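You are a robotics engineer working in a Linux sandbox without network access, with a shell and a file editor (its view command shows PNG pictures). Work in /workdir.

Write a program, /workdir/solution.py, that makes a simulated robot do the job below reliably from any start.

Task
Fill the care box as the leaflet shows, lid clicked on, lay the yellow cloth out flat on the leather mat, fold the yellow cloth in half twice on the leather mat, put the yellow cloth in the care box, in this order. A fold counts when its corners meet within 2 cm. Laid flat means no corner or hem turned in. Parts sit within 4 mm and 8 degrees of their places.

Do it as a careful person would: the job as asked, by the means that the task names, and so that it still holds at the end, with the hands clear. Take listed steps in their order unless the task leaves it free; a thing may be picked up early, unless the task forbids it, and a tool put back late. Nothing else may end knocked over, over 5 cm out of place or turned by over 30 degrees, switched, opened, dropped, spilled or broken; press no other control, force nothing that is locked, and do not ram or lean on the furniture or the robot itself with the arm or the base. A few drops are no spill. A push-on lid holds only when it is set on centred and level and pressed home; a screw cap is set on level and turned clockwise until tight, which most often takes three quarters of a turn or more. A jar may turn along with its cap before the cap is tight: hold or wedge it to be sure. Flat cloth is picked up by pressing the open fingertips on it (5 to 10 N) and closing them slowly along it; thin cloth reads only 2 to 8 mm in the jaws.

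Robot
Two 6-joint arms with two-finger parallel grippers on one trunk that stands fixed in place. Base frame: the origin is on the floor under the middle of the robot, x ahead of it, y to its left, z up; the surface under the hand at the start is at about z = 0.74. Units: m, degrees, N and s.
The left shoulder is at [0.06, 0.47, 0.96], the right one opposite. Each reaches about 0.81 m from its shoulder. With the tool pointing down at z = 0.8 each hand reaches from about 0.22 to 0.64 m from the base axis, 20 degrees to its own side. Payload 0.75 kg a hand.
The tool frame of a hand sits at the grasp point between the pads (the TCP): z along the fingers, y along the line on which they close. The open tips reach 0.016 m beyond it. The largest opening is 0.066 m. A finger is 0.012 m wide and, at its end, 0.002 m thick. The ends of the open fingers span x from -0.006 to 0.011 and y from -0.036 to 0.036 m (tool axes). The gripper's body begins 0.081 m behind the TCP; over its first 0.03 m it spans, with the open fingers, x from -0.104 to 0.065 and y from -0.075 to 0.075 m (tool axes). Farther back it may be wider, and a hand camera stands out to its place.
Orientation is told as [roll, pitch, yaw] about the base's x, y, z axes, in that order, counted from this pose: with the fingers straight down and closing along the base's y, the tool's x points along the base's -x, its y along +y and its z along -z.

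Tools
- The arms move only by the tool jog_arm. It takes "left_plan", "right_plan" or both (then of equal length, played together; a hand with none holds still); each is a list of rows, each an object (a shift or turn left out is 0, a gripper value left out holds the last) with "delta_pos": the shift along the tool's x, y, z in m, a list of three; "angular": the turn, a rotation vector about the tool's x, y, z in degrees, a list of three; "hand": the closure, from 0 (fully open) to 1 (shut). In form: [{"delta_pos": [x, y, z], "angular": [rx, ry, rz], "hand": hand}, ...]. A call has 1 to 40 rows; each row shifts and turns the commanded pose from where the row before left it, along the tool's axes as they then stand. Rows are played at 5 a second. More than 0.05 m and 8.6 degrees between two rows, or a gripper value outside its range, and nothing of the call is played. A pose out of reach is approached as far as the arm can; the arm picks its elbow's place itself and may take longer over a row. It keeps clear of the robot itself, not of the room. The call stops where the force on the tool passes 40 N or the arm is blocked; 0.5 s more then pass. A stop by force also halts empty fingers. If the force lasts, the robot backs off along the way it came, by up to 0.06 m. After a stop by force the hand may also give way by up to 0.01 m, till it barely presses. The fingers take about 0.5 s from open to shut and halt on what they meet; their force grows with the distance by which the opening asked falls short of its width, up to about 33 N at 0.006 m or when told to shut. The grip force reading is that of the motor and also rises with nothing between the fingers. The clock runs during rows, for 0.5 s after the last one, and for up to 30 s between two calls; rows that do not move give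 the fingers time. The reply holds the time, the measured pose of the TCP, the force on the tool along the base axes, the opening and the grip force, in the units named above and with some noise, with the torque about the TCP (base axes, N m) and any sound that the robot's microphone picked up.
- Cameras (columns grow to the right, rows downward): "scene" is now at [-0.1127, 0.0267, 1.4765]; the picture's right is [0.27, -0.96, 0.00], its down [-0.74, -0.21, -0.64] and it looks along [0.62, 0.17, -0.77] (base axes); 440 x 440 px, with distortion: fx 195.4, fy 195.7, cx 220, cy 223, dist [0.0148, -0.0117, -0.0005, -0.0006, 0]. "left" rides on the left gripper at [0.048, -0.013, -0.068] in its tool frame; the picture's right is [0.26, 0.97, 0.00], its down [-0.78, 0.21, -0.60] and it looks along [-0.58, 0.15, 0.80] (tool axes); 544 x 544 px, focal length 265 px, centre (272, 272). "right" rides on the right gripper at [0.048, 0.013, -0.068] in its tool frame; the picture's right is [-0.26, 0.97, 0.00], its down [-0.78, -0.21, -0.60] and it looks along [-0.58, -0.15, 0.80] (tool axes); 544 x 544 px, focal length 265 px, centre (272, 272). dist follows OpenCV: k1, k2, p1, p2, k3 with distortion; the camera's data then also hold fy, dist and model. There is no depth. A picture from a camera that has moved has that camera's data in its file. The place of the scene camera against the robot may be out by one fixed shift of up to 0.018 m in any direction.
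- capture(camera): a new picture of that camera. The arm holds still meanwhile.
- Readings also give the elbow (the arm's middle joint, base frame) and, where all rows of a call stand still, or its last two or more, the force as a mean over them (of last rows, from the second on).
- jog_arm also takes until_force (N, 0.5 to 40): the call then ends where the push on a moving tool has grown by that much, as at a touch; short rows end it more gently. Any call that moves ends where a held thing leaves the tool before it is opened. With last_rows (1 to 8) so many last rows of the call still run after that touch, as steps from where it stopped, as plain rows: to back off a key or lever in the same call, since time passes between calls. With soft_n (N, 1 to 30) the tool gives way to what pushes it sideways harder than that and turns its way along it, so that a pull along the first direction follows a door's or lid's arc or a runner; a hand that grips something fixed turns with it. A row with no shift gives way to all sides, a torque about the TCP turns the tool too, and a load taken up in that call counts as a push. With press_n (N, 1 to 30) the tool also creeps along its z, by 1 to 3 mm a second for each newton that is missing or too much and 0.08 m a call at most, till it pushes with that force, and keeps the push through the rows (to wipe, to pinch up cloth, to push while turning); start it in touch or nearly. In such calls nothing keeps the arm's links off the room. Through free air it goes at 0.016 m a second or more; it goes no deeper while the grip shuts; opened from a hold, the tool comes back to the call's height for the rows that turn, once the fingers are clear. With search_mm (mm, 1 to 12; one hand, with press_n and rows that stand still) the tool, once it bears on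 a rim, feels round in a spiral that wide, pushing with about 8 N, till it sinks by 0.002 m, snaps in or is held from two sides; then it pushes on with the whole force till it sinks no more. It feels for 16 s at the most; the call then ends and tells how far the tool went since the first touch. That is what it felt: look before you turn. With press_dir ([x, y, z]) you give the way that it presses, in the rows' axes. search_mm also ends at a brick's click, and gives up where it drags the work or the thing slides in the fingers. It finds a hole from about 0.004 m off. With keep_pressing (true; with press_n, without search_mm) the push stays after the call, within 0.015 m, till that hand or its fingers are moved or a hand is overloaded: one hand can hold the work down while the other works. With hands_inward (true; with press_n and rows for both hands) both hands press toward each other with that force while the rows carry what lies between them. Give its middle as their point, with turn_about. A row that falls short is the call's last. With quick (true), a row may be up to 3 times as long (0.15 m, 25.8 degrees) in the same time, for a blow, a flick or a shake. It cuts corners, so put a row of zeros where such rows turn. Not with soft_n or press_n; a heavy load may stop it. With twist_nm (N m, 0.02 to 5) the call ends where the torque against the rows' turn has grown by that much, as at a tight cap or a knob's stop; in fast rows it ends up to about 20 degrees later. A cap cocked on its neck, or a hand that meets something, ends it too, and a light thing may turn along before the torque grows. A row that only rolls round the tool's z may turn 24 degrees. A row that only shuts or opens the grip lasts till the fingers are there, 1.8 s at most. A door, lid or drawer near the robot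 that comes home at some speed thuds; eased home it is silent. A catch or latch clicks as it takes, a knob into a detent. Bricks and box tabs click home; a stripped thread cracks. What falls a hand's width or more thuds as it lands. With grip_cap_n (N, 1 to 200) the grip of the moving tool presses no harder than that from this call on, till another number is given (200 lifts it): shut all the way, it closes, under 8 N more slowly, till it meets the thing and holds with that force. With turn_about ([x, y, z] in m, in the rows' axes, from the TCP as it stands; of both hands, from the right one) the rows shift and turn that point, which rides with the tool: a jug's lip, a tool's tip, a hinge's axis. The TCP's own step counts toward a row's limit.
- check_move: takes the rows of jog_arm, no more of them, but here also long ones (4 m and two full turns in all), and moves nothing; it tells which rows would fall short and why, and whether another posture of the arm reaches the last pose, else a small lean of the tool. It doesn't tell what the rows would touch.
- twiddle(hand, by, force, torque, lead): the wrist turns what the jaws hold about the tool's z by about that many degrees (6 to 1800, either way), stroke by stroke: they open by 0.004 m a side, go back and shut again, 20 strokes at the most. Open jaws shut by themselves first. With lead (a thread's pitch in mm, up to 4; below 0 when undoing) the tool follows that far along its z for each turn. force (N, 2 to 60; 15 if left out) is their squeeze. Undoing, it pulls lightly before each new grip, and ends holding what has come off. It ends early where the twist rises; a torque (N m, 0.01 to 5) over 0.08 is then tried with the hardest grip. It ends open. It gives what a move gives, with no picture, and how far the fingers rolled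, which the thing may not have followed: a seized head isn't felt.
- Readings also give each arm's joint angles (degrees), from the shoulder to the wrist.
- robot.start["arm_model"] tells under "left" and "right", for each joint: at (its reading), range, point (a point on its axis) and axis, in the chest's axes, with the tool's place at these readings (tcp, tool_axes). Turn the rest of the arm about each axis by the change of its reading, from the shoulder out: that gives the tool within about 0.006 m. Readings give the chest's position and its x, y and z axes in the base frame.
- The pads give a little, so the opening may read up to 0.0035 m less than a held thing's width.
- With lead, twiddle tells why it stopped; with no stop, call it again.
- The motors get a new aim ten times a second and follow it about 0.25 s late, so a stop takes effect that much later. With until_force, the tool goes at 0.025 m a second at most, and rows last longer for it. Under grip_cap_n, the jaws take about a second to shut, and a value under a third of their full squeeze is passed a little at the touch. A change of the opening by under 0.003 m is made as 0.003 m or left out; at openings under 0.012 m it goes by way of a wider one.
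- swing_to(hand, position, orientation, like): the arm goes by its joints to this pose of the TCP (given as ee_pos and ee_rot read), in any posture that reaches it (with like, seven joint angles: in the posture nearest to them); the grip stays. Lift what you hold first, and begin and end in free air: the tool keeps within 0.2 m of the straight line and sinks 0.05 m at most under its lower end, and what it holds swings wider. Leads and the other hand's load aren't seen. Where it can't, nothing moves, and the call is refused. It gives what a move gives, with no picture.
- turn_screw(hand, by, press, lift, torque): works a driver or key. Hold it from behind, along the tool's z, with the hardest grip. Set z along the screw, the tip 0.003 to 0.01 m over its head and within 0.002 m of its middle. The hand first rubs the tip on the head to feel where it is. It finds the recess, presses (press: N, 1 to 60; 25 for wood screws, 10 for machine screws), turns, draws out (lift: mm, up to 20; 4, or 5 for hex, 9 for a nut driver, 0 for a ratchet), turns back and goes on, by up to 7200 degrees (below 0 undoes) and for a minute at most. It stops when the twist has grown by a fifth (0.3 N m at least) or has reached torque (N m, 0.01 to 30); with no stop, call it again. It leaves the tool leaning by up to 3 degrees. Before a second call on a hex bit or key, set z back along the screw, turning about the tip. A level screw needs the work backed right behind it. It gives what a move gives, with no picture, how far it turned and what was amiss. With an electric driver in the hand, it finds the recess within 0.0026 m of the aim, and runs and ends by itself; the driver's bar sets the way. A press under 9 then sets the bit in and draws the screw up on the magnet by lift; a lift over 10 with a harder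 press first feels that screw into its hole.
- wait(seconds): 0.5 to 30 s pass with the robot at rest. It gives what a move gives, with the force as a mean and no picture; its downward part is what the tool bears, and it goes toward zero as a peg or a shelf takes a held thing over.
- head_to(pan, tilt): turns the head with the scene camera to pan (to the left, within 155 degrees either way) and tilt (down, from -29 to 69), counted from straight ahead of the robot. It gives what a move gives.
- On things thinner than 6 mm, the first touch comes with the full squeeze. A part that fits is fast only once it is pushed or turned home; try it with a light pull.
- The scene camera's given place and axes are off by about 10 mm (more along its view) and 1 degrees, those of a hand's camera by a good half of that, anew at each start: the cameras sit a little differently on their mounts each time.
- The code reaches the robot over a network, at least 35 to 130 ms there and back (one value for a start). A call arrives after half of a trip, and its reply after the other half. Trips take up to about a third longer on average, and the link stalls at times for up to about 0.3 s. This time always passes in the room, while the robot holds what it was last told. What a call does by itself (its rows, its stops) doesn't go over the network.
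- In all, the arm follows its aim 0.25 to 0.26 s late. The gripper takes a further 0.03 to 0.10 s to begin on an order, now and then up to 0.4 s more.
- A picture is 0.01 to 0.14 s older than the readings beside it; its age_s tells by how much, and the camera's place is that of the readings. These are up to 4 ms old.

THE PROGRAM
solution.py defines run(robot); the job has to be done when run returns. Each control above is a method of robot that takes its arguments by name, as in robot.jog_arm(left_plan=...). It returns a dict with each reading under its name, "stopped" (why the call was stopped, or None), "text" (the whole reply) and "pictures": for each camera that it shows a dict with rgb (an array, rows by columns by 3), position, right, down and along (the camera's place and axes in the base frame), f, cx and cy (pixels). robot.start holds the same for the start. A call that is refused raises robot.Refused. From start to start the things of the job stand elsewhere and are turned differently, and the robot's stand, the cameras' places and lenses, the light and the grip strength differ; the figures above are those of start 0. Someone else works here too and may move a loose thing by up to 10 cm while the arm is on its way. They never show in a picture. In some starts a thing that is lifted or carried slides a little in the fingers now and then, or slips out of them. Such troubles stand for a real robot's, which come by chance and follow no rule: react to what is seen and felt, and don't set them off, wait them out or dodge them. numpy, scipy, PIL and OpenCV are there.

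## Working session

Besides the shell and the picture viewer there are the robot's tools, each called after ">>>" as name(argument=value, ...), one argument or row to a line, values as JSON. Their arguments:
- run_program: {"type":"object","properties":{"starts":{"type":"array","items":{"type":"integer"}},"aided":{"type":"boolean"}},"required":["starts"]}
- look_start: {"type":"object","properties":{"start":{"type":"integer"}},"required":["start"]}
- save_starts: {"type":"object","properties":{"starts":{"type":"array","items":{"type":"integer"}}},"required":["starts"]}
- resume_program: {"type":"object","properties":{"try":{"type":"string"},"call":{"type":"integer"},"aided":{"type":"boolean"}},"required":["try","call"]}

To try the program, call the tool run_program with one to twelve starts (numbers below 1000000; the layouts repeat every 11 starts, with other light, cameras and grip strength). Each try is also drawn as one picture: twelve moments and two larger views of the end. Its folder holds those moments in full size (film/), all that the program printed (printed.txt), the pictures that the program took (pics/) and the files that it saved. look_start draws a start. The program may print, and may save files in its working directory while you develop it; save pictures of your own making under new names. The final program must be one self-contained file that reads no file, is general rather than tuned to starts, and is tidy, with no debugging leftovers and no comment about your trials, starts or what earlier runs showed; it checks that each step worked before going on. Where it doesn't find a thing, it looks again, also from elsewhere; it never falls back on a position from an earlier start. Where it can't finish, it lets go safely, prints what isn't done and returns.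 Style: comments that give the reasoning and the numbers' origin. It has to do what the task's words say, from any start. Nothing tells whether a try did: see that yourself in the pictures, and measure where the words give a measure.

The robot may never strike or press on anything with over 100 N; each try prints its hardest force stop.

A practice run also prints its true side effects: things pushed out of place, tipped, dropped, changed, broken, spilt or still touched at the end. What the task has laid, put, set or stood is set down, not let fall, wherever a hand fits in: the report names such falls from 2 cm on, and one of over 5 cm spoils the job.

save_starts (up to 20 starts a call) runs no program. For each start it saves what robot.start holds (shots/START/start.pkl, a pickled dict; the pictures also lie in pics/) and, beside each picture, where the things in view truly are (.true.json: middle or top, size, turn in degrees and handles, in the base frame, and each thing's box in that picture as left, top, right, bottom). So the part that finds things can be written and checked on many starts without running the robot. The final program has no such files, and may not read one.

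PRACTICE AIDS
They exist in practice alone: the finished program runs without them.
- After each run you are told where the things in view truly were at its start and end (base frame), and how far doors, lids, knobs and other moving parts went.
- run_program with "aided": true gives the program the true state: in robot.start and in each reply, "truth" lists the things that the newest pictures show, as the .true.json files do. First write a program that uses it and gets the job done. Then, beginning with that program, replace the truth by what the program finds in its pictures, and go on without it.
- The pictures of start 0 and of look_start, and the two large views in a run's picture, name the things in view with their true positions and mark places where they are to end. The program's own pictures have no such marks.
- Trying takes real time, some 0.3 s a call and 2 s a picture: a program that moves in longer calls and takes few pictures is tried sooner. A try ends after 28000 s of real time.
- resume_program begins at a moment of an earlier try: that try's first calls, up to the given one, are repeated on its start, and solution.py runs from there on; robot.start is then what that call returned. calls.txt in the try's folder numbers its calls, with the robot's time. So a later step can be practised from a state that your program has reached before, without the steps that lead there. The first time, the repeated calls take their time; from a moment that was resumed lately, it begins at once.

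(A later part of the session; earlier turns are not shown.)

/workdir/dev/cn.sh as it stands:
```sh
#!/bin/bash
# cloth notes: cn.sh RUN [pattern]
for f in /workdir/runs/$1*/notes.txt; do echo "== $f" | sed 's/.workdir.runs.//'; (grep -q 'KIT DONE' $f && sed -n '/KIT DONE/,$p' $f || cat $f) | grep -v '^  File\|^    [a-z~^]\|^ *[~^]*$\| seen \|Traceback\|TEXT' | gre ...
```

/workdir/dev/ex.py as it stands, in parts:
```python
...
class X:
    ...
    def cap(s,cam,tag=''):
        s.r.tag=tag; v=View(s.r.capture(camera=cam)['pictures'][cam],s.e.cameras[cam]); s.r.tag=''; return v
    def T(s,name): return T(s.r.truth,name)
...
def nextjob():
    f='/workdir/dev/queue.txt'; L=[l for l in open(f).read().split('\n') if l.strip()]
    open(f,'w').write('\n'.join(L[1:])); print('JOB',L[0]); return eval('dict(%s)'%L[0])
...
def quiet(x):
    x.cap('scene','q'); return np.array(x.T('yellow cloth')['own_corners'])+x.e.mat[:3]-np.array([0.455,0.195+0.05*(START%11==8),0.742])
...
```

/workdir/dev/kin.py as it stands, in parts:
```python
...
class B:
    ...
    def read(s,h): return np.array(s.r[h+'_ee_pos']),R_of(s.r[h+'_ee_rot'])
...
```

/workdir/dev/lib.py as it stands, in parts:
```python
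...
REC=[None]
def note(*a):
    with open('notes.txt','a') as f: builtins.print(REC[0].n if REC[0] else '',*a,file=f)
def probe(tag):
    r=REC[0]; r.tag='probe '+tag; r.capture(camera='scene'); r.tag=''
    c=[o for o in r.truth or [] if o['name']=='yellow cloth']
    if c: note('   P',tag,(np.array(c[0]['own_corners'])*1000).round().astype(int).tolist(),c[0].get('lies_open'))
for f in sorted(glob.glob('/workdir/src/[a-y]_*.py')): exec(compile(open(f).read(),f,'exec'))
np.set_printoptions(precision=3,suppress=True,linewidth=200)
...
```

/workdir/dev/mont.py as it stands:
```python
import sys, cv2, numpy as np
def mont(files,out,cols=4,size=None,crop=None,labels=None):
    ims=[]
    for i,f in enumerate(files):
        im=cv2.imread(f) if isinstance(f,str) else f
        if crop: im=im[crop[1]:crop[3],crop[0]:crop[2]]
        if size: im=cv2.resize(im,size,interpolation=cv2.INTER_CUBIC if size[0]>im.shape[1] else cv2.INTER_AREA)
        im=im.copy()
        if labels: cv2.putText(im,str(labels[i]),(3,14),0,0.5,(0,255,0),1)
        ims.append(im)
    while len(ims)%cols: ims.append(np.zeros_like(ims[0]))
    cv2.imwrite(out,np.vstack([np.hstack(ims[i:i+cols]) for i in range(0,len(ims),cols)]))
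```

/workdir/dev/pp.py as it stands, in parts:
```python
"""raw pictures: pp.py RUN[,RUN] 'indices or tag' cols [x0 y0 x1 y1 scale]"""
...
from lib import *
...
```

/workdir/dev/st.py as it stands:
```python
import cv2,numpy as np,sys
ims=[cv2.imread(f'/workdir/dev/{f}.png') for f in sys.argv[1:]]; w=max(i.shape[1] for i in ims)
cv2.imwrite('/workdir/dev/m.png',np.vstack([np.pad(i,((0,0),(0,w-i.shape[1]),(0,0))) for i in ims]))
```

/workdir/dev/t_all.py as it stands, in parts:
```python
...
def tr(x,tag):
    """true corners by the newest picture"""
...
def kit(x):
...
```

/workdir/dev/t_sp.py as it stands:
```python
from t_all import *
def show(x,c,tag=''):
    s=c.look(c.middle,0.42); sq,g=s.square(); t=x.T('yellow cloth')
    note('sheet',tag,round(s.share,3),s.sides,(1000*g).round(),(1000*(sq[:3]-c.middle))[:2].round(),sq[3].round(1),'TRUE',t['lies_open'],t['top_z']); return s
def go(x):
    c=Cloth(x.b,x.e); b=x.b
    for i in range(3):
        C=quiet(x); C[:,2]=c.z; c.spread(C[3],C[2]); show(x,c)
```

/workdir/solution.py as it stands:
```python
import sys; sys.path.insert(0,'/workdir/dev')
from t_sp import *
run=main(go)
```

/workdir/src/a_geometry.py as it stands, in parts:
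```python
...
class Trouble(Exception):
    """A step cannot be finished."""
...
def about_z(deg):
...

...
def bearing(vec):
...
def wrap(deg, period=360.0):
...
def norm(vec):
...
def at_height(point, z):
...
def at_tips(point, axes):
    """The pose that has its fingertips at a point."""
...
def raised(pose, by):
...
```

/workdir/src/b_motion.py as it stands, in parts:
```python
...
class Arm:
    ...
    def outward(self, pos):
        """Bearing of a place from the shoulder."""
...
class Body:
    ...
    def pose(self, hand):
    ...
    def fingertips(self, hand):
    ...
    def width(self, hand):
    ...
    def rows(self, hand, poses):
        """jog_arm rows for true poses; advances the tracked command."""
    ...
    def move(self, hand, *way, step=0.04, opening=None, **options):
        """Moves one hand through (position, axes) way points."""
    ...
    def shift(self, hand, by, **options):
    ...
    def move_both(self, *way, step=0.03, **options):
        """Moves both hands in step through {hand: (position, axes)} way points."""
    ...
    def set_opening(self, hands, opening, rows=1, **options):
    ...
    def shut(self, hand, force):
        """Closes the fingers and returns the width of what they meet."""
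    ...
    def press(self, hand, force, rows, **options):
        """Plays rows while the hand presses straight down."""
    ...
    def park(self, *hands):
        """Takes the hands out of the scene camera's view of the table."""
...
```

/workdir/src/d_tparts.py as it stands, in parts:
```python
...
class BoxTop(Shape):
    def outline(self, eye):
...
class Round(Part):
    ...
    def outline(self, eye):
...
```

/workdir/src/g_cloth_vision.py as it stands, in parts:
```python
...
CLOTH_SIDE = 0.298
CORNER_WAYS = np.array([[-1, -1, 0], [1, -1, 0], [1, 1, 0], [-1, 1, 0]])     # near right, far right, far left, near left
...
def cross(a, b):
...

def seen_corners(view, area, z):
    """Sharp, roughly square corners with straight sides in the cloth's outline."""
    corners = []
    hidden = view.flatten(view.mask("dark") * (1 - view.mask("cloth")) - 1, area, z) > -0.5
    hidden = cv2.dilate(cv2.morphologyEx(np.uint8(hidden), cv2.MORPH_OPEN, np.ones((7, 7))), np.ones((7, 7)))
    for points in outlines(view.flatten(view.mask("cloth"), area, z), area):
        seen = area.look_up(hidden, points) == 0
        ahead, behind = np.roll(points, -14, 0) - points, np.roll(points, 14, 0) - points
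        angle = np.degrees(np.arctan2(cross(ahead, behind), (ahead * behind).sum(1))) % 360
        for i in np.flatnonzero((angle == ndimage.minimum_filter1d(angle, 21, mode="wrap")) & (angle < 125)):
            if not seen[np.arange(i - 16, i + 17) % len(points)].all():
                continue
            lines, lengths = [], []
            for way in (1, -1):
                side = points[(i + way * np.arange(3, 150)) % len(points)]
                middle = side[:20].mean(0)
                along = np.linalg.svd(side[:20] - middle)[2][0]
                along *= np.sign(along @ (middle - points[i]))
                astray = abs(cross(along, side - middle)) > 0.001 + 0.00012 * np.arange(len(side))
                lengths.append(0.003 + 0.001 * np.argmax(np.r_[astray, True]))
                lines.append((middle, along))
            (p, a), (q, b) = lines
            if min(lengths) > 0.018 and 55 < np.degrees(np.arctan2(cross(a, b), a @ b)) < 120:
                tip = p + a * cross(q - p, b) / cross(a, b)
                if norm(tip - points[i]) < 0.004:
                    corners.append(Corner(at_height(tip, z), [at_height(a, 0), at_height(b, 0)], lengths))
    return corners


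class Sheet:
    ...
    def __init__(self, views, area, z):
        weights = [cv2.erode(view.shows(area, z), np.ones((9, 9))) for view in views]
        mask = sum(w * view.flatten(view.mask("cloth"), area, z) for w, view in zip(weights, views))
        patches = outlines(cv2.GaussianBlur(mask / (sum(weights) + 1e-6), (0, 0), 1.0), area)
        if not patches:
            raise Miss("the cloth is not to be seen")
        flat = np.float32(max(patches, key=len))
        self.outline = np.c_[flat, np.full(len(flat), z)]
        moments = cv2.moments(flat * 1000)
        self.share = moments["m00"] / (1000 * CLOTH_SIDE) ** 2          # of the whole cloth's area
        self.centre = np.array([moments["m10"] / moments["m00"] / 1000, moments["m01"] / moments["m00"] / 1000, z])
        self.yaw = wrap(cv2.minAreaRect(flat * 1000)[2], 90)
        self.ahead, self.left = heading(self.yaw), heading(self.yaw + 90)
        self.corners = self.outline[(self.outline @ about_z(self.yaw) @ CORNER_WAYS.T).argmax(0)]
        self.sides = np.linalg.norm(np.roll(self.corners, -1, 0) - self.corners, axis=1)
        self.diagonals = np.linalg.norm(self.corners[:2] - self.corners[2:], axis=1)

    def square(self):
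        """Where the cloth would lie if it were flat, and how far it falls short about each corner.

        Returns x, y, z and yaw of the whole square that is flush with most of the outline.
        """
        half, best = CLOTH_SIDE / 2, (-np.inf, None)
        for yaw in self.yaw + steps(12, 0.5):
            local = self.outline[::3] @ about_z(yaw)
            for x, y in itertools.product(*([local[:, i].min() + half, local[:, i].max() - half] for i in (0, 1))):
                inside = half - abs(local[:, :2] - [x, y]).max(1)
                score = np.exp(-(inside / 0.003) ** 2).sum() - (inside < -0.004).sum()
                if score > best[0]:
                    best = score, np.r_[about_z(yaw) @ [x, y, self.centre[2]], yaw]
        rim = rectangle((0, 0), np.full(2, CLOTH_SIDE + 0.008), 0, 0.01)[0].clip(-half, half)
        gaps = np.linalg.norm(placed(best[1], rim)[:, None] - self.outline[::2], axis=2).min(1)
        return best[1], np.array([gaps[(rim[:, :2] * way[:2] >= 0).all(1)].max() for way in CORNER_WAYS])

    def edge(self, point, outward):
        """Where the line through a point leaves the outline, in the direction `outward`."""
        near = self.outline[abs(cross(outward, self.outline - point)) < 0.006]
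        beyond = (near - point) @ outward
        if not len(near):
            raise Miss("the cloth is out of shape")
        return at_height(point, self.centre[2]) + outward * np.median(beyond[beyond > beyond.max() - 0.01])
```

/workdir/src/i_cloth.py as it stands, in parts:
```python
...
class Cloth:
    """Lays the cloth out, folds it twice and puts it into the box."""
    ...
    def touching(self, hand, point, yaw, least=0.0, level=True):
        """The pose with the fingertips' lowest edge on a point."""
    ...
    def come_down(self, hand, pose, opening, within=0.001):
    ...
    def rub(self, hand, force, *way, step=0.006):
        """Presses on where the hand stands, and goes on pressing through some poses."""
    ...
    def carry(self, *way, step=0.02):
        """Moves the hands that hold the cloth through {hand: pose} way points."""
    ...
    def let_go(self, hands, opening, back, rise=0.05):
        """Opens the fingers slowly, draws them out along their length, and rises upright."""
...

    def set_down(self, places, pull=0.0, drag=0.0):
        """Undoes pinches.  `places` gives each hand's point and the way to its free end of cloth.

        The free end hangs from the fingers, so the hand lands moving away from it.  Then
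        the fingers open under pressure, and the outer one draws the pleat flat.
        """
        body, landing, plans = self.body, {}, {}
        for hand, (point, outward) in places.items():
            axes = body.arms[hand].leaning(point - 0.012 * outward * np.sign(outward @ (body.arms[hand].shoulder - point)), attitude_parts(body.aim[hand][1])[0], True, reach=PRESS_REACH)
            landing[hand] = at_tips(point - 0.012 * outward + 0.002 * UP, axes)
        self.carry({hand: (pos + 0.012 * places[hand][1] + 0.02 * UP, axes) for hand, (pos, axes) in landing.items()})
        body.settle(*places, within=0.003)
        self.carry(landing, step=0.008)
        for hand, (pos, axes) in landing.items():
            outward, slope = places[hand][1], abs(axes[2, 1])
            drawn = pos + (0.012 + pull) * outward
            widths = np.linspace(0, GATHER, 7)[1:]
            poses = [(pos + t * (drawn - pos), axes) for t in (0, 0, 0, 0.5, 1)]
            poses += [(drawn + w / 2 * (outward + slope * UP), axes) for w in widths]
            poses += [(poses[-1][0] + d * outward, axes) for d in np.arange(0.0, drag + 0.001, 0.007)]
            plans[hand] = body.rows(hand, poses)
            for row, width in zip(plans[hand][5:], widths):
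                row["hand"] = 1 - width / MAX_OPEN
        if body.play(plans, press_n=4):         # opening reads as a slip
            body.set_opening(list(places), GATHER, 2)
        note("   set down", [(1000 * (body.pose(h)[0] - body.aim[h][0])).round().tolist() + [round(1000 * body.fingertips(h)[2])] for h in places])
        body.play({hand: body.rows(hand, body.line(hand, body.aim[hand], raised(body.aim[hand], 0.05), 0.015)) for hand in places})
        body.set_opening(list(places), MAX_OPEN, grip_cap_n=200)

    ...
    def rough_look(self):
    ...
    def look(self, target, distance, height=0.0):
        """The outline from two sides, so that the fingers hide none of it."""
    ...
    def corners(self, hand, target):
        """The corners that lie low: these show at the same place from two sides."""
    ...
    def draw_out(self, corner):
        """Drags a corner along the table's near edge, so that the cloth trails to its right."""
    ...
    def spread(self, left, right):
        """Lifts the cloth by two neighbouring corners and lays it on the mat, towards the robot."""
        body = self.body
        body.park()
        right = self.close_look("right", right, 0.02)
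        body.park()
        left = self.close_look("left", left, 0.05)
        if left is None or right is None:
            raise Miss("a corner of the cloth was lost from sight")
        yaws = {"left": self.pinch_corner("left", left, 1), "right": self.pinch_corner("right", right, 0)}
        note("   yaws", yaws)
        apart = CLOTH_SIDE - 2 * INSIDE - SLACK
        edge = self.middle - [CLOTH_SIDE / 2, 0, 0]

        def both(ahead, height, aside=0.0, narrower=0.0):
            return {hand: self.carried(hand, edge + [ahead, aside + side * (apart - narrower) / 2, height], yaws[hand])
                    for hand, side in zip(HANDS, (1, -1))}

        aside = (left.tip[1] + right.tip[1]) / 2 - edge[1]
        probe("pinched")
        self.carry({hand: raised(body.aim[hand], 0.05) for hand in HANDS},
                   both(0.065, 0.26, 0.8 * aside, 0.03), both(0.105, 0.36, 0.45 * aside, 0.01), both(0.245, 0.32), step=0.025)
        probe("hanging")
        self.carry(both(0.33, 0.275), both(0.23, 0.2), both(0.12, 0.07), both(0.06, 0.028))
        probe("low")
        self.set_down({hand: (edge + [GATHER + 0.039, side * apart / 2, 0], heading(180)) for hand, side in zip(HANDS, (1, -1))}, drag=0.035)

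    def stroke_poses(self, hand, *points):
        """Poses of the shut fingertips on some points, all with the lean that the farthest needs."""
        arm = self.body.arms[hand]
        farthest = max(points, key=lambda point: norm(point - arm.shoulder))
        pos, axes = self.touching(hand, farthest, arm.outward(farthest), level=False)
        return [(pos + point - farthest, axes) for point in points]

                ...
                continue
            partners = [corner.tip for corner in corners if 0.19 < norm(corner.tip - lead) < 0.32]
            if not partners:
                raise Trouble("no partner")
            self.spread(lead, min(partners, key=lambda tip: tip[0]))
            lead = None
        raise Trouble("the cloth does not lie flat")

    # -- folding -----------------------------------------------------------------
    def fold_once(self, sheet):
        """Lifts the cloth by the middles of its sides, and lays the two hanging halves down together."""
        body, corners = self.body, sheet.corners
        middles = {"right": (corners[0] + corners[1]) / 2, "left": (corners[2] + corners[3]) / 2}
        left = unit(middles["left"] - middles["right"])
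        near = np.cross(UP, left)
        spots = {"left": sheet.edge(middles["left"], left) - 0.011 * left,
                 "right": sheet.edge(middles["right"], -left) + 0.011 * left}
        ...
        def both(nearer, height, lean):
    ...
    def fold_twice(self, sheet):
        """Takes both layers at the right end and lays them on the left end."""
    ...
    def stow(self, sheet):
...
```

>>> resume_program(
  try="062_start2",
  call=322,
  aided=true,
)

```text
start 2: the program ran to its end; ended at 637 s after 134 calls; force stops 0; side effects: none; picture: runs/066_start2/film.png
truly, at the start (base frame, m): care box middle [0.457, 0.382, 0.753], turned 84.0 degrees; polish tin middle [0.476, -0.088, 0.759], turned -104.0 degrees; polish brush middle [0.615, -0.075, 0.757], turned -3.0 degrees; polish tin lid middle [0.607, -0.167, 0.745], turned 68.0 degrees; yellow cloth middle [0.389, -0.132, 0.758], its own corners [[0.358, -0.022, 0.741], [0.364, -0.124, 0.741], [0.49, -0.229, 0.741], [0.319, -0.151, 0.741]], 24% lying open; leather mat top [0.455, 0.195, 0.742], turned -90.0 degrees; care box top [0.494, 0.378, 0.747], turned 84.0 degrees; drip pan middle [0.315, -0.26, 0.745], turned -90.0 degrees; drip pan middle [0.41, -0.26, 0.745], turned -90.0 degrees; drip pan middle [0.5, -0.307, 0.745], turned -90.0 degrees; drip pan middle [0.315, -0.355, 0.745], turned -90.0 degrees; drip pan middle [0.41, -0.355, 0.745], turned -90.0 degrees; short candle arm middle [0.585, -0.32, 0.767], turned -90.0 degrees
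truly, at the end (base frame, m): care box middle [0.442, 0.503, 0.751], turned -91.0 degrees; polish tin middle [0.548, 0.568, 0.764], turned -43.0 degrees; polish brush middle [0.546, 0.458, 0.762], turned 90.0 degrees; polish tin lid middle [0.548, 0.568, 0.78], turned 146.0 degrees; yellow cloth middle [0.366, 0.212, 0.746], its own corners [[0.444, 0.395, 0.741], [0.526, 0.117, 0.743], [0.278, 0.04, 0.743], [0.297, 0.323, 0.743]], 74% lying open; leather mat top [0.455, 0.195, 0.742], turned -90.0 degrees; care box top [0.405, 0.504, 0.745], turned -91.0 degrees; drip pan middle [0.315, -0.355, 0.745], turned -90.0 degrees; drip pan middle [0.41, -0.355, 0.745], turned -90.0 degrees; drip pan middle [0.315, -0.26, 0.745], turned -90.0 degrees; long candle arm middle [0.31, -0.595, 0.769], turned -90.0 degrees; drip pan middle [0.41, -0.26, 0.745], turned -90.0 degrees; drip pan middle [0.5, -0.307, 0.745], turned -90.0 degrees; candlestick foot middle [0.49, -0.595, 0.819], turned -90.0 degrees; short candle arm middle [0.585, -0.32, 0.767], turned -90.0 degrees
```

```bash
cd /workdir; dev/cn.sh 066 'width|P l|P h|sheet|STOP|Miss|Err|set'; python dev/tv.py 066 'show look' 3 0.22 -0.02 0.66 0.42 0.0012
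```

```text
== 066_start2/notes.txt
16    width 0.0022
23    width 0.0026
26    P hanging [[519, 311, 803], [562, 47, 827], [532, 54, 1044], [521, 325, 1042]] 0.15
28    P low [[591, 323, 743], [559, 35, 743], [338, 36, 753], [340, 325, 755]] 0.82
32    set down [[7.0, -2.0, 0.0, 744], [12.0, 8.0, 0.0, 745]]
41 sheet  0.792 [0.23  0.29  0.248 0.284] [65. 13.  8. 54.] [-56.  11.] 3.2 TRUE 0.8 0.771
64    width 0.0066
72    width 0.0099
75    P hanging [[531, 347, 869], [549, 62, 866], [515, 52, 1034], [523, 308, 993]] 0.17
77    P low [[514, 348, 743], [506, 60, 743], [333, 37, 756], [377, 318, 746]] 0.61
83    set down [[10.0, -0.0, 0.0, 744], [17.0, 4.0, 0.0, 745]]
92 sheet  0.794 [0.235 0.291 0.238 0.289] [59. 15.  6. 61.] [-61.  20.] 4.8 TRUE 0.8 0.765
108    width 0.0082
116    width 0.0118
119    P hanging [[542, 367, 853], [559, 86, 818], [518, 49, 1035], [537, 320, 998]] 0.18
121    P low [[536, 367, 743], [552, 76, 743], [334, 37, 759], [376, 326, 743]] 0.74
125    set down [[10.0, -3.0, 0.0, 745], [12.0, 6.0, 0.0, 745]]
134 sheet  0.723 [0.257 0.29  0.187 0.285] [ 82.  12.   7. 105.] [-80.  27.] 17.4 TRUE 0.74 0.771
3
```

View /workdir/dev/m.png

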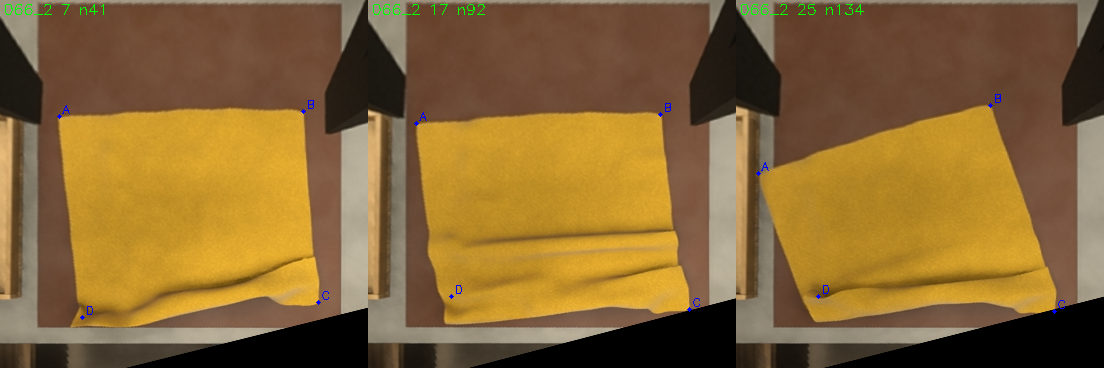

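```bash
cd /workdir; python - <<'E'
p='src/i_cloth.py'; s=open(p).read()
a=s.index('        probe("hanging")'); b=s.index("    def stroke_poses(")
s=s[:a]+'''        self.carry(both(0.29, 0.275), both(0.17, 0.19), both(0.05, 0.1), both(-0.022, 0.055), both(-0.045, 0.02))
        body.set_opening(HANDS, 0.03, 2)
        body.move_both(both(-0.06, 0.03), both(-0.06, 0.08), step=0.015)
        body.set_opening(HANDS, MAX_OPEN, grip_cap_n=200)

    def draw_back(self, sheet):
        """Draws the cloth onto the mat by the middle of its far hem."""
        start = (sheet.corners[1] + sheet.corners[2]) / 2 - 0.012 * sheet.ahead
        end = self.middle + [CLOTH_SIDE / 2 - 0.012, 0, 0]
        self.come_down("left", self.touching("left", start, sheet.yaw), MAX_OPEN, within=0.002)
        self.rub("left", 4, raised(self.touching("left", end, 0), 0.001))
        self.body.shift("left", 0.03 * UP, step=0.015)

'''+s[b:]
s=s.replace('''            poses += [(poses[-1][0] + d * outward, axes) for d in np.arange(0.0, drag + 0.001, 0.007)]
            plans[hand] = body.rows(hand, poses)
''','''            plans[hand] = body.rows(hand, poses) + [{}]
''').replace(", drag=0.0):","):").replace("both(0.245, 0.32), step","both(0.245, 0.31), step")
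open(p,'w').write(s)
E
python - <<'E'
p='/workdir/dev/t_sp.py'; s=open(p).read()
s=s.replace("range(3)","range(2)").replace("c.spread(C[3],C[2]); show(x,c)","c.spread(C[3],C[2]); c.draw_back(show(x,c)); show(x,c)")
open(p,'w').write(s)
E
```

```text
(no output)
```

>>> resume_program(
  try="062_start2",
  call=322,
  aided=true,
)

```text
start 2: the program ran to its end; ended at 583 s after 98 calls; force stops 0; side effects: none; picture: runs/067_start2/film.png
truly, at the start (base frame, m): care box middle [0.457, 0.382, 0.753], turned 84.0 degrees; polish tin middle [0.476, -0.088, 0.759], turned -104.0 degrees; polish brush middle [0.615, -0.075, 0.757], turned -3.0 degrees; polish tin lid middle [0.607, -0.167, 0.745], turned 68.0 degrees; yellow cloth middle [0.389, -0.132, 0.758], its own corners [[0.358, -0.022, 0.741], [0.364, -0.124, 0.741], [0.49, -0.229, 0.741], [0.319, -0.151, 0.741]], 24% lying open; leather mat top [0.455, 0.195, 0.742], turned -90.0 degrees; care box top [0.494, 0.378, 0.747], turned 84.0 degrees; drip pan middle [0.315, -0.26, 0.745], turned -90.0 degrees; drip pan middle [0.41, -0.26, 0.745], turned -90.0 degrees; drip pan middle [0.5, -0.307, 0.745], turned -90.0 degrees; drip pan middle [0.315, -0.355, 0.745], turned -90.0 degrees; drip pan middle [0.41, -0.355, 0.745], turned -90.0 degrees; short candle arm middle [0.585, -0.32, 0.767], turned -90.0 degrees
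truly, at the end (base frame, m): care box middle [0.442, 0.503, 0.751], turned -91.0 degrees; polish tin middle [0.548, 0.568, 0.764], turned -43.0 degrees; polish brush middle [0.546, 0.458, 0.762], turned 90.0 degrees; polish tin lid middle [0.548, 0.568, 0.78], turned 146.0 degrees; yellow cloth middle [0.432, 0.191, 0.743], its own corners [[0.593, 0.325, 0.744], [0.554, 0.035, 0.743], [0.272, 0.059, 0.743], [0.298, 0.349, 0.743]], 98% lying open; leather mat top [0.455, 0.195, 0.742], turned -90.0 degrees; care box top [0.405, 0.504, 0.745], turned -91.0 degrees; drip pan middle [0.315, -0.355, 0.745], turned -90.0 degrees; drip pan middle [0.41, -0.355, 0.745], turned -90.0 degrees; long candle arm middle [0.31, -0.595, 0.769], turned -90.0 degrees; drip pan middle [0.315, -0.26, 0.745], turned -90.0 degrees; drip pan middle [0.41, -0.26, 0.745], turned -90.0 degrees; drip pan middle [0.5, -0.307, 0.745], turned -90.0 degrees; candlestick foot middle [0.49, -0.595, 0.819], turned -90.0 degrees; short candle arm middle [0.585, -0.32, 0.767], turned -90.0 degrees
```

```bash
cd /workdir; dev/cn.sh 067 'width|P l|P h|sheet|STOP|Miss|Err|set'; python dev/tv.py 067 'show look' 4 0.2 -0.02 0.64 0.42 0.0015
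```

```text
== 067_start2/notes.txt
16    width 0.0022
24    width 0.0021
37 sheet  0.818 [0.244 0.291 0.248 0.28 ] [ 4. 50. 45. 15.] [-47.  12.] 0.7 TRUE 0.86 0.749
50 sheet  0.96 [0.278 0.29  0.296 0.287] [12. 19.  5.  6.] [4. 7.] -7.4 TRUE 0.97 0.75
65    width 0.0022
72    width 0.0125
85 sheet  0.806 [0.231 0.291 0.243 0.288] [ 7. 58. 52.  8.] [-47.  -1.] -0.5 TRUE 0.83 0.747
98 sheet  0.971 [0.281 0.291 0.296 0.291] [ 7. 14.  4.  5.] [2. 6.] -5.3 TRUE 0.98 0.749
4
```

View /workdir/dev/m.png

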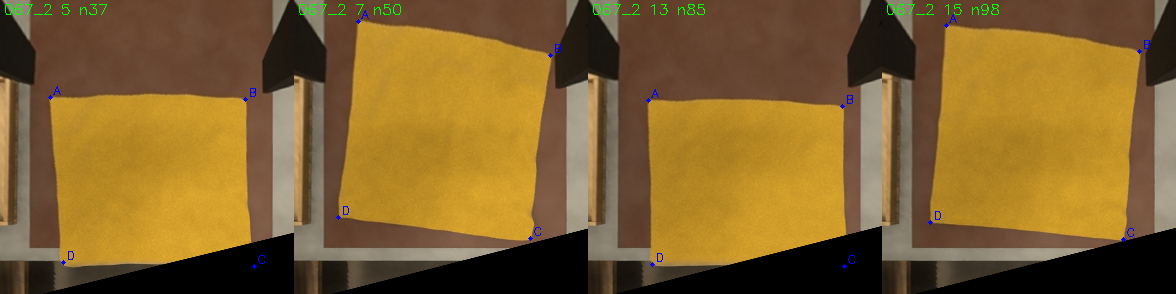

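```bash
cd /workdir; python - <<'E'
p='src/i_cloth.py'; s=open(p).read()
a=s.index("    def draw_back("); b=s.index("    # -- folding")
s=s[:a]+'''    def draw_back(self, sheet):
        """Draws the cloth to its place by the middle of its far hem."""
        start = sheet.edge((sheet.corners[1] + sheet.corners[2]) / 2, sheet.ahead) - 0.012 * sheet.ahead
        end = self.middle + [CLOTH_SIDE / 2 - 0.012, 0, 0]
        self.come_down("left", self.touching("left", start, 0, level=False), 0.0, within=0.002)
        self.rub("left", 4, raised(self.touching("left", end, 0, level=False), 0.001))
        self.body.shift("left", 0.03 * UP, step=0.015)
        self.body.set_opening(["left"], MAX_OPEN)

    def lay_out(self):
        lead = None
        for _ in range(8):
            sheet = self.rough_look()
            note("rough", sheet.centre, round(sheet.share, 2))
            corners = self.corners("right", sheet.centre)
            if lead is None:
                lead = self.draw_out(min(corners, key=lambda corner: corner.tip[0]))
                continue
            partners = [corner.tip for corner in corners if 0.19 < norm(corner.tip - lead) < 0.32]
            if not partners:
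                raise Trouble("no partner")
            return self.flatten(lead, min(partners, key=lambda tip: tip[0]))
        raise Trouble("the cloth does not lie flat")

    def flatten(self, left, right):
        for _ in range(3):
            self.spread(left, right)
            self.draw_back(self.look(self.middle - [0.04, 0, 0], 0.42))
            sheet = self.look(self.middle, 0.42)
            tell("flat", sheet)
            if sheet.is_rectangle(CLOTH_SIDE, CLOTH_SIDE, 0.024) and sheet.angles.max() < 110:
                return sheet
            left, right = sheet.corners[[3, 0]]
        raise Trouble("the cloth does not lie flat")

'''+s[b:]
import re
s=re.sub(r'note\("(\w+)", round\(sheet.share, 3\), sheet.sides.*',r'tell("\1", sheet)',s)
open(p,'w').write(s)
p='src/g_cloth_vision.py'; s=open(p).read()
a=s.index("    def square(self)"); b=s.index("    def edge(")
s=s[:a]+'''    def is_rectangle(self, depth, width, within):
        return (abs(self.sides - [depth, width, depth, width]).max() < within
                and abs(self.diagonals - np.hypot(depth, width)).max() < 1.2 * within)

'''+s[b:]
s=s.replace('''        self.corners = self.outline[(self.outline @ about_z(self.yaw) @ CORNER_WAYS.T).argmax(0)]
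''','''        farthest = (self.outline @ about_z(self.yaw) @ CORNER_WAYS.T).argmax(0)
        self.corners, self.angles = self.outline[farthest], inner_angles(flat, 25)[farthest]
''')
s=s.replace('''        ahead, behind = np.roll(points, -14, 0) - points, np.roll(points, 14, 0) - points
        angle = np.degrees(np.arctan2(cross(ahead, behind), (ahead * behind).sum(1))) % 360
''','''        angle = inner_angles(points, 14)
''')
s=s.replace('''def seen_corners(''','''def inner_angles(points, arm):
    """The angle at each point of an outline, between the points `arm` millimetres before and after it."""
    ahead, behind = np.roll(points, -arm, 0) - points, np.roll(points, arm, 0) - points
    return np.degrees(np.arctan2(cross(ahead, behind), (ahead * behind).sum(1))) % 360


def seen_corners(''')
open(p,'w').write(s)
p='dev/lib.py'; s=open(p).read()
s=s.replace("for f in sorted(glob","""def tell(tag,s):
    mm=lambda a:(1000*np.array(a)).round().astype(int).tolist()
    c=[o for o in REC[0].truth or [] if o['name']=='yellow cloth']; t=''
    if c:
        c=c[0]; C=np.array(c['own_corners'])[:,:2]; d=np.linalg.norm(C[:,None]-C,axis=2); u=np.sort(d[np.triu_indices(4,1)])
        t='TRUE %s z%d '%(c.get('lies_open'),1000*c['top_z'])+str(mm(u if tag=='flat' else u[:2] if tag=='once' else u))
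    note(tag,'%.3f'%s.share,mm(s.sides),mm(s.diagonals),s.angles.round().astype(int).tolist(),mm(s.centre[:2]),round(s.yaw),t)
for f in sorted(glob""",1)
open(p,'w').write(s)
E
cat > dev/t_sp.py <<'E'
from t_all import *
def go(x):
    c=Cloth(x.b,x.e); b=x.b
    C=quiet(x); C[:,2]=c.z; s=c.flatten(C[3],C[2])
    s=c.fold_once(s); tr(x,'once'); s=c.fold_twice(s); tr(x,'twice'); c.stow(s); tr(x,'in'); b.park()
E
```

```text
(no output)
```

>>> resume_program(
  try="062_start2",
  call=322,
  aided=true,
)

```text
start 2: the program ran to its end; ended at 630 s after 119 calls; force stops 0; side effects: care cloth is still touched; picture: runs/068_start2/film.png
truly, at the start (base frame, m): care box middle [0.457, 0.382, 0.753], turned 84.0 degrees; polish tin middle [0.476, -0.088, 0.759], turned -104.0 degrees; polish brush middle [0.615, -0.075, 0.757], turned -3.0 degrees; polish tin lid middle [0.607, -0.167, 0.745], turned 68.0 degrees; yellow cloth middle [0.389, -0.132, 0.758], its own corners [[0.358, -0.022, 0.741], [0.364, -0.124, 0.741], [0.49, -0.229, 0.741], [0.319, -0.151, 0.741]], 24% lying open; leather mat top [0.455, 0.195, 0.742], turned -90.0 degrees; care box top [0.494, 0.378, 0.747], turned 84.0 degrees; drip pan middle [0.315, -0.26, 0.745], turned -90.0 degrees; drip pan middle [0.41, -0.26, 0.745], turned -90.0 degrees; drip pan middle [0.5, -0.307, 0.745], turned -90.0 degrees; drip pan middle [0.315, -0.355, 0.745], turned -90.0 degrees; drip pan middle [0.41, -0.355, 0.745], turned -90.0 degrees; short candle arm middle [0.585, -0.32, 0.767], turned -90.0 degrees
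truly, at the end (base frame, m): care box middle [0.442, 0.503, 0.751], turned -91.0 degrees; polish tin middle [0.548, 0.568, 0.764], turned -43.0 degrees; polish brush middle [0.546, 0.458, 0.762], turned 90.0 degrees; polish tin lid middle [0.548, 0.568, 0.78], turned 146.0 degrees; yellow cloth middle [0.409, 0.491, 0.75], its own corners [[0.347, 0.408, 0.746], [0.352, 0.41, 0.751], [0.304, 0.512, 0.747], [0.349, 0.409, 0.746]], 31% lying open; leather mat top [0.455, 0.195, 0.742], turned -90.0 degrees; care box top [0.405, 0.504, 0.745], turned -91.0 degrees; flat offcut middle [0.265, 0.752, 0.888], turned -173.0 degrees; drip pan middle [0.315, -0.355, 0.745], turned -90.0 degrees; drip pan middle [0.41, -0.355, 0.745], turned -90.0 degrees; long candle arm middle [0.31, -0.595, 0.769], turned -90.0 degrees; drip pan middle [0.315, -0.26, 0.745], turned -90.0 degrees; drip pan middle [0.41, -0.26, 0.745], turned -90.0 degrees; large forged hook middle [0.07, 0.73, 0.883], turned -172.0 degrees; large forged hook middle [0.12, 0.82, 0.883], turned -158.0 degrees; drip pan middle [0.5, -0.307, 0.745], turned -90.0 degrees
Miss('the cloth slipped')
```

```bash
cd /workdir; dev/cn.sh 068 . 200; python dev/tv.py 068 'look look' 4 0.2 0.0 0.64 0.62 0.002
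```

```text
== 068_start2/notes.txt
15    pinch left [ 1.5 -1.9  1.1] 0
16    width 0.0022
21    pinch right [ 0.3  0.1 -1.8] 0
22    width 0.0086
22    yaws {'left': np.float64(-90.00000000000003), 'right': np.float64(90.0)}
23    P pinched [[368, 3, 741], [360, -72, 741], [297, -196, 741], [331, 59, 742]] 0.31
50 flat 0.958 [281, 288, 289, 284] [412, 396] [99, 107, 101, 105] [438, 185] -2 TRUE 0.96 z750 [279, 286, 291, 292, 397, 415]
50 spots {'left': array([0.444, 0.316, 0.742]), 'right': array([0.427, 0.054, 0.742])}
57    pinch left [ 3.3 -1.4  1.2] 0
58    width 0.0022
65    pinch right [3.5 3.1 0.6] 24
66    width 0.0085
78 once 0.491 [137, 298, 145, 287] [327, 324] [95, 105, 97, 101] [412, 186] 0 TRUE 0.51 z756 [8, 8]
78 TRUE once [[476, 336, 743], [466, 43, 744], [467, 35, 743], [473, 329, 743]] 0.51 0.756 [[3, 7], [-1, 8]]
83    pinch left [ 0.2  0.  -0.5] 2
84    width 0.0123
94 twice 0.321 [159, 193, 144, 135] [197, 243] [127, 113, 104, 101] [427, 234] 2 TRUE 0.34 z768 [2, 8, 8, 128, 132, 134]
94 TRUE twice [[476, 326, 744], [474, 327, 746], [536, 208, 743], [473, 319, 743]] 0.34 0.768 [[3, 7], [-62, 119], [2, -1], [-63, 111]]
112 turned 0.318 [141, 132, 158, 188] [197, 236] [102, 107, 118, 128] [417, 186] -9 TRUE 0.34 z768 [2, 7, 7, 127, 132, 134]
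118    scoop 0.0021
119 STOP 119 in row 24 (left hand): the arm was blocked (hand on something outside)
lib.Miss: the cloth slipped
7
```

View /workdir/dev/m.png

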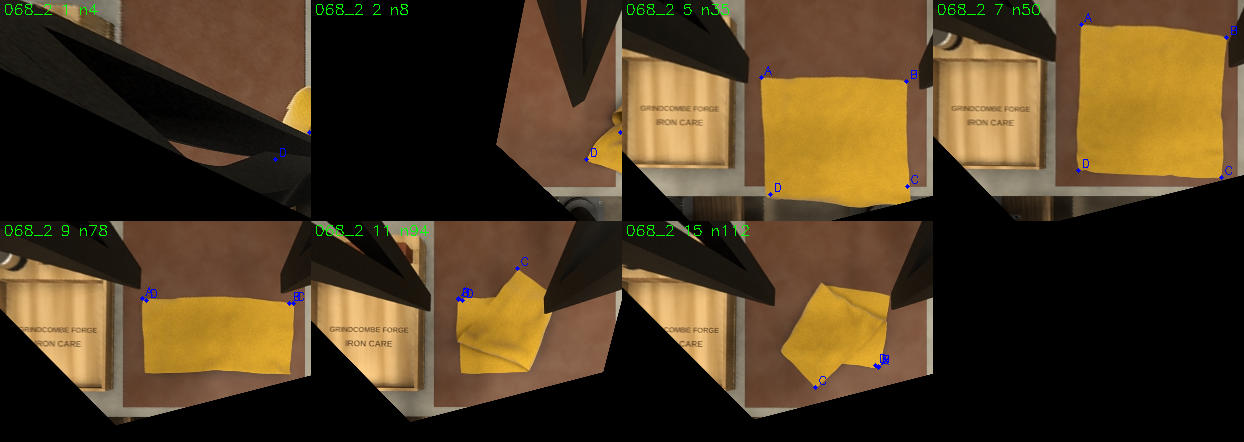

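```bash
cd /workdir; ls -lt dev/t_*.py | awk '{print $5,$8,$9}' | head -24 | tr '\n' ';'; echo; for f in $(grep -l 'gaps' runs/0[0-5]*/notes.txt runs/0[0-5]*/printed.txt 2>/dev/null); do echo "$f $(grep -c gaps $f) $(grep -h JOB $f | cut -c1-80 | head -1)"; done
```

```text
212 10:28 dev/t_sp.py;461 09:22 dev/t_z.py;1005 08:35 dev/t_all.py;896 08:19 dev/t_in.py;155 08:13 dev/t_kit.py;1880 08:12 dev/t_reg.py;882 08:10 dev/t_k2.py;1443 08:09 dev/t_box.py;966 07:52 dev/t_drag.py;1088 07:51 dev/t_flip.py;741 07:49 dev/t_id3.py;832 07:49 dev/t_id2.py;684 07:34 dev/t_id.py;1172 07:30 dev/t_r.py;1164 07:29 dev/t_q.py;1147 07:27 dev/t_p.py;5437 07:17 dev/t_items.py;653 07:09 dev/t_i.py;463 06:04 dev/t_k.py;329 06:00 dev/t_l.py;1066 05:37 dev/t_s.py;494 05:19 dev/t_x.py;749 05:18 dev/t_c.py;536 05:06 dev/t_o.py;
runs/028_start0/printed.txt 1 JOB theta=45,end=0.016
runs/029_start0/printed.txt 1 JOB theta=45,end=0.016,inn=0.012,w=0.044,least=20,bias=0.007
runs/030_start0/printed.txt 2 JOB theta=45,end=0.016,least=20
runs/031_start0/printed.txt 2 JOB theta=45,end=0.016,least=24
runs/039_start0/printed.txt 1 JOB inn=0.007,w=0.05
runs/040_start0/printed.txt 1 JOB inn=0.007,w=0.044,g=5
runs/041_start0/printed.txt 1 JOB t='mid'
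runs/042_start0/printed.txt 1 JOB t='mid',a=0.04,pin=0.7,w=0.04,H=0.05
runs/043_start0/printed.txt 2 JOB p=2
runs/044_start0/printed.txt 1 JOB s=0.028
runs/046_start0/printed.txt 1 JOB t='corner',H=0.22
runs/047_start0/printed.txt 1 JOB t='spine',H=0.18
runs/048_start0/printed.txt 1 JOB t='scoop',H=0.18
runs/049_start0/printed.txt 1 JOB t='A'
runs/050_start0/printed.txt 1 JOB t='B'
runs/051_start0/printed.txt 2 JOB p=3
```

```bash
cd /workdir; for r in 032 033 034 035 036 037 038 039 040 041 042 043 044 046 047 048; do echo "== $r"; grep -hE 'JOB|gaps| W |^W|Error' runs/${r}_*/printed.txt | cut -c1-130 | head -8; done
```

```text
== 032
JOB t=1
10  l tilt 0 roll -0.1>-0.1 [ 0  0 -1] F 10.6 W 0.002 28.0
== 033
JOB t=2
10  l tilt 0 roll 0.2>0.1 [ 2 -1 -1] F 13.8 W 0.0065 4.7
== 034
JOB t=3
W 0.002
== 035
JOB L=[dict(lean=l,press=p) for l in (45,30,52) for p in (5,5,12,12)]
== 036
JOB L=[dict(),dict(lean=30),dict(lean=30,gcap=6),dict(w=.06),dict(lean=20,w=.044),dict(lean=20,inn=.01)]
8 {} l tilt 0 roll -0.3>-1.1 [2 0 1] F 12.0 W 0.002 20.8
25 {lean:30} l tilt 30 roll -0.3>-0.8 [ 4 -3  1] F 10.9 W 0.002 25.2
42 {lean:30,gcap:6} l tilt 30 roll -0.2>-0.6 [ 4 -1  1] F 11.5 W 0.0032 3.3
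59 {w:0.06} l tilt 0 roll 0.2>0.4 [0 0 1] F 8.6 W 0.002 9.7
76 {lean:20,w:0.044} l tilt 20 roll 0.1>0.6 [ 4 -2  0] F 10.2 W 0.0018 28.9
92 {lean:20,inn:0.01} l tilt 20 roll 0.3>0.7 [ 1 -2  0] F 12.5 W 0.002 13.2
== 037
JOB g=200
9  l tilt 0 roll -0.4>-0.3 [0 1 1] F 11.7 W 0.0018 33.5
18  r tilt 30 roll 0.2>0.4 [3 3 0] F 7.1 W 0.0022 33.0
== 038
JOB g=5
9  l tilt 0 roll -0.4>-0.2 [0 1 1] F 11.7 W 0.002 27.7
18  r tilt 30 roll 0.2>0.5 [4 4 0] F 8.1 W 0.0022 19.8
== 039
JOB inn=0.007,w=0.05
9  l tilt 0 roll -0.1>-1.1 [0 0 1] F 10.8 W 0.0018 12.1
15  r tilt 24 roll 0.2>0.1 [2 2 0] F 7.6 W 0.0018 33.2
gaps [[10, 18], [24, 13]]
== 040
JOB inn=0.007,w=0.044,g=5
8  l tilt 0 roll -0.1>-0.3 [1 0 1] F 12.3 W 0.0035 2.7
16  r tilt 24 roll 0.3>0.6 [2 4 0] F 8.8 W 0.002 6.7
gaps [[8, 6], [-1, 4]]
== 041
JOB t='mid'
10  l tilt 2 [ 2. -3. -0.] moved 2.0 W 0.0115 3.7
gaps [[8, 6], [-2, 4], [14, -22]]
== 042
JOB t='mid',a=0.04,pin=0.7,w=0.04,H=0.05
10  l tilt 2 [ 2. -3.  0.] moved 10.0 W 0.0083 3.4
gaps [[11, 2], [-4, 10], [23, -25]]
== 043
JOB p=2
gaps [[12, 17], [26, 13]]
gaps [[12, 16], [26, 13]]
== 044
JOB s=0.028
7  l tilt 2 [ 2. -1.  0.] moved -1.0 W 0.0103 4.8
gaps [[8, 5], [1, 6], [17, -9]]
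== 046
JOB t='corner',H=0.22
9  l tilt 2 [ 2. -2. -0.] moved 3.0 W 0.0025 16.9
gaps [[-6, 29], [2, -1], [-9, -203]]
== 047
JOB t='spine',H=0.18
12  l tilt 2 [ 3. -2.  1.] moved 1.0 W 0.0127 6.8
gaps [[-39, -117], [-55, -80], [19, -58]]
== 048
JOB t='scoop',H=0.18
W 0.01
gaps [[9, 5], [5, -17], [9, -11]]
```

```bash
cd /workdir; python dev/tv.py 068 '[9,10,11]' 3 0.3 0.0 0.6 0.36 0.001; ls runs/068_start2/film | head -20
```

```text
3
00_406s.png
01_406s.png
02_406s.png
03_429s.png
04_443s.png
05_466s.png
06_517s.png
07_548s.png
08_579s.png
09_583s.png
10_614s.png
11_630s.png
```

View /workdir/dev/m.png

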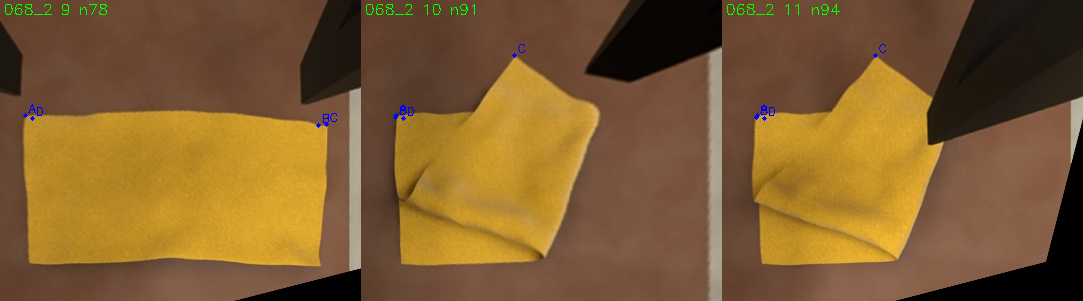

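```bash
cd /workdir; cat > dev/t_eg.py <<'E'
from t_all import *
def edge_pinch(c,hand,p,inward,w=0.05,gap=0.005,roll=3,pin=1.0,force=8,squeeze=5,n=7,sweep=0):
    b=c.body; A=b.arms[hand]; out=A.outward(p); yaw=out+wrap(bearing(inward)+90-out,180)
    mid=at_height(p,c.z)+(w/2-gap)*inward; pos,axes=c.touching(hand,mid,yaw)
    turn=rot(np.radians(-roll)*np.cross(UP,inward)); pose=(pos+TIP*(axes-turn@axes)[:,2]+0.001*UP,turn@axes)
    c.come_down(hand,pose,w); b.press(hand,force,[{}]*5); t0=b.fingertips(hand); a0=b.pose(hand)[1]
    pos,axes=b.aim[hand]; way=[]
    for k in range(1,n+1):
        tn=rot(np.radians(-sweep*k/n)*np.cross(UP,inward)); way.append((pos+TIP*(axes-tn@axes)[:,2]+pin*w/2*k/n*inward,tn@axes))
    rows=b.rows(hand,way)
    for r,v in zip(rows,np.linspace(w,0,n+1)[1:]): r['hand']=float(1-v/MAX_OPEN)
    if b.press(hand,force,rows+[{}],grip_cap_n=squeeze): b.press(hand,force,[{'hand':1.0},{}],grip_cap_n=squeeze)
    return 'roll %.1f>%.1f at %.1f moved %.0f W %.4f'%(np.degrees(a0[:,2]@inward),np.degrees(b.pose(hand)[1][:,2]@inward),1000*(t0-mid)@inward,1000*(b.fingertips(hand)-t0)@inward,b.width(hand))
def go(x):
    c=Cloth(x.b,x.e); b=x.b; J=nextjob()
    for k,o in enumerate(J['L']):
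        s=c.look(c.middle,0.34,0.001); side=(-1,1)[k%2]; ends=s.corners[1 if side<0 else 2]
        p=s.edge(ends-J.get('a',0.03)*s.ahead,side*s.left); inward=-side*s.left
        C0=np.array(x.T('yellow cloth')['own_corners']); ij=[1,2] if side<0 else [0,3]
        r=edge_pinch(c,'left',p,inward,**o); t=b.fingertips('left'); ax=b.aim['left'][1]
        b.shift('left',0.045*UP+0.005*inward,step=0.015); w1=b.width('left'); x.cap('left','up')
        C=np.array(x.T('yellow cloth')['own_corners']); b.shut('left',200)
        note(o,r,'W up',w1,'full',b.width('left'),'stagger',round(1000*(C0[ij[0]]-C0[ij[1]])@inward),'z up/low',(1000*(C[ij,2]-0.743)).round())
        b.move('left',at_tips(at_height(p,c.z+0.012)+0.012*inward,ax),step=0.012); c.let_go(['left'],0.05,0.0)
E
echo "L=[dict(w=.044,gap=.004,roll=1.5,pin=0),dict(),dict(),dict(roll=5),dict(roll=5),dict(roll=1.5)]" > dev/queue.txt
sed -i 's/t_sp/t_eg/' solution.py; sed -n '399,401p' runs/068_start2/calls.txt
```

```text
399 549.0 s jog_arm
400 549.1 s capture
401 551.2 s jog_arm
```

>>> resume_program(
  try="068_start2",
  call=400,
  aided=true,
)

```text
start 2: the program ran to its end; ended at 726 s after 128 calls; force stops 0; side effects: none; picture: runs/069_start2/film.png
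truly, at the start (base frame, m): care box middle [0.457, 0.382, 0.753], turned 84.0 degrees; polish tin middle [0.476, -0.088, 0.759], turned -104.0 degrees; polish brush middle [0.615, -0.075, 0.757], turned -3.0 degrees; polish tin lid middle [0.607, -0.167, 0.745], turned 68.0 degrees; yellow cloth middle [0.389, -0.132, 0.758], its own corners [[0.358, -0.022, 0.741], [0.364, -0.124, 0.741], [0.49, -0.229, 0.741], [0.319, -0.151, 0.741]], 24% lying open; leather mat top [0.455, 0.195, 0.742], turned -90.0 degrees; care box top [0.494, 0.378, 0.747], turned 84.0 degrees; drip pan middle [0.315, -0.26, 0.745], turned -90.0 degrees; drip pan middle [0.41, -0.26, 0.745], turned -90.0 degrees; drip pan middle [0.5, -0.307, 0.745], turned -90.0 degrees; drip pan middle [0.315, -0.355, 0.745], turned -90.0 degrees; drip pan middle [0.41, -0.355, 0.745], turned -90.0 degrees; short candle arm middle [0.585, -0.32, 0.767], turned -90.0 degrees
truly, at the end (base frame, m): care box middle [0.442, 0.503, 0.751], turned -91.0 degrees; polish brush middle [0.546, 0.458, 0.762], turned 90.0 degrees; polish tin lid middle [0.548, 0.568, 0.78], turned 146.0 degrees; yellow cloth middle [0.419, 0.142, 0.745], its own corners [[0.495, 0.283, 0.765], [0.471, -0.003, 0.751], [0.471, -0.011, 0.743], [0.504, 0.27, 0.744]], 50% lying open; leather mat top [0.455, 0.195, 0.742], turned -90.0 degrees; care box top [0.405, 0.504, 0.745], turned -91.0 degrees; care kit leaflet middle [0.798, 0.187, 0.873], turned -89.0 degrees; drip pan middle [0.315, -0.355, 0.745], turned -90.0 degrees; drip pan middle [0.41, -0.355, 0.745], turned -90.0 degrees; long candle arm middle [0.31, -0.595, 0.769], turned -90.0 degrees; drip pan middle [0.315, -0.26, 0.745], turned -90.0 degrees; drip pan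 middle [0.41, -0.26, 0.745], turned -90.0 degrees; drip pan middle [0.5, -0.307, 0.745], turned -90.0 degrees; candlestick foot middle [0.49, -0.595, 0.819], turned -90.0 degrees; short candle arm middle [0.585, -0.32, 0.767], turned -90.0 degrees
JOB L=[dict(w=.044,gap=.004,roll=1.5,pin=0),dict(),dict(),dict(roll=5),dict(roll=5),dict(roll=1.5)]
```

```bash
cd /workdir; dev/cn.sh 069 . 200; python dev/pp.py 069 'up' 6 150 150 450 450 0.65; cp dev/m.png dev/m1.png; python dev/tv.py 069 'look look' 6 0.3 0.0 0.54 0.36 0.0018; python dev/st.py m1 m
```

```text
== 069_start2/notes.txt
18 {'w': 0.044, 'gap': 0.004, 'roll': 1.5, 'pin': 0} roll 1.2>1.0 at -1.2 moved 1 W 0.0085 W up 0.0024 full 0.0024 stagger 8 z up/low [65. 35.]
37 STOP 37 in row 4 (left hand): the held thing left the tool
40 {} roll 2.9>2.6 at 0.1 moved 14 W 0.0323 W up 0.0123 full 0.0019 stagger -7 z up/low [40.  7.]
60 {} roll 2.8>1.8 at -0.0 moved 19 W 0.0171 W up 0.0026 full 0.0026 stagger 4 z up/low [56. 29.]
78 STOP 78 in row 4 (left hand): the held thing left the tool
81 {'roll': 5} roll 5.0>4.3 at -0.6 moved 14 W 0.0298 W up 0.0018 full 0.0018 stagger -5 z up/low [39.  6.]
100 STOP 100 in row 4 (left hand): the held thing left the tool
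103 {'roll': 5} roll 5.1>2.7 at -0.1 moved 6 W 0.0326 W up 0.0154 full 0.0022 stagger -1 z up/low [42. 25.]
124 {'roll': 1.5} roll 1.6>1.7 at 0.4 moved 24 W 0.0179 W up 0.0096 full 0.0082 stagger -5 z up/low [76.  1.]
6
6
```

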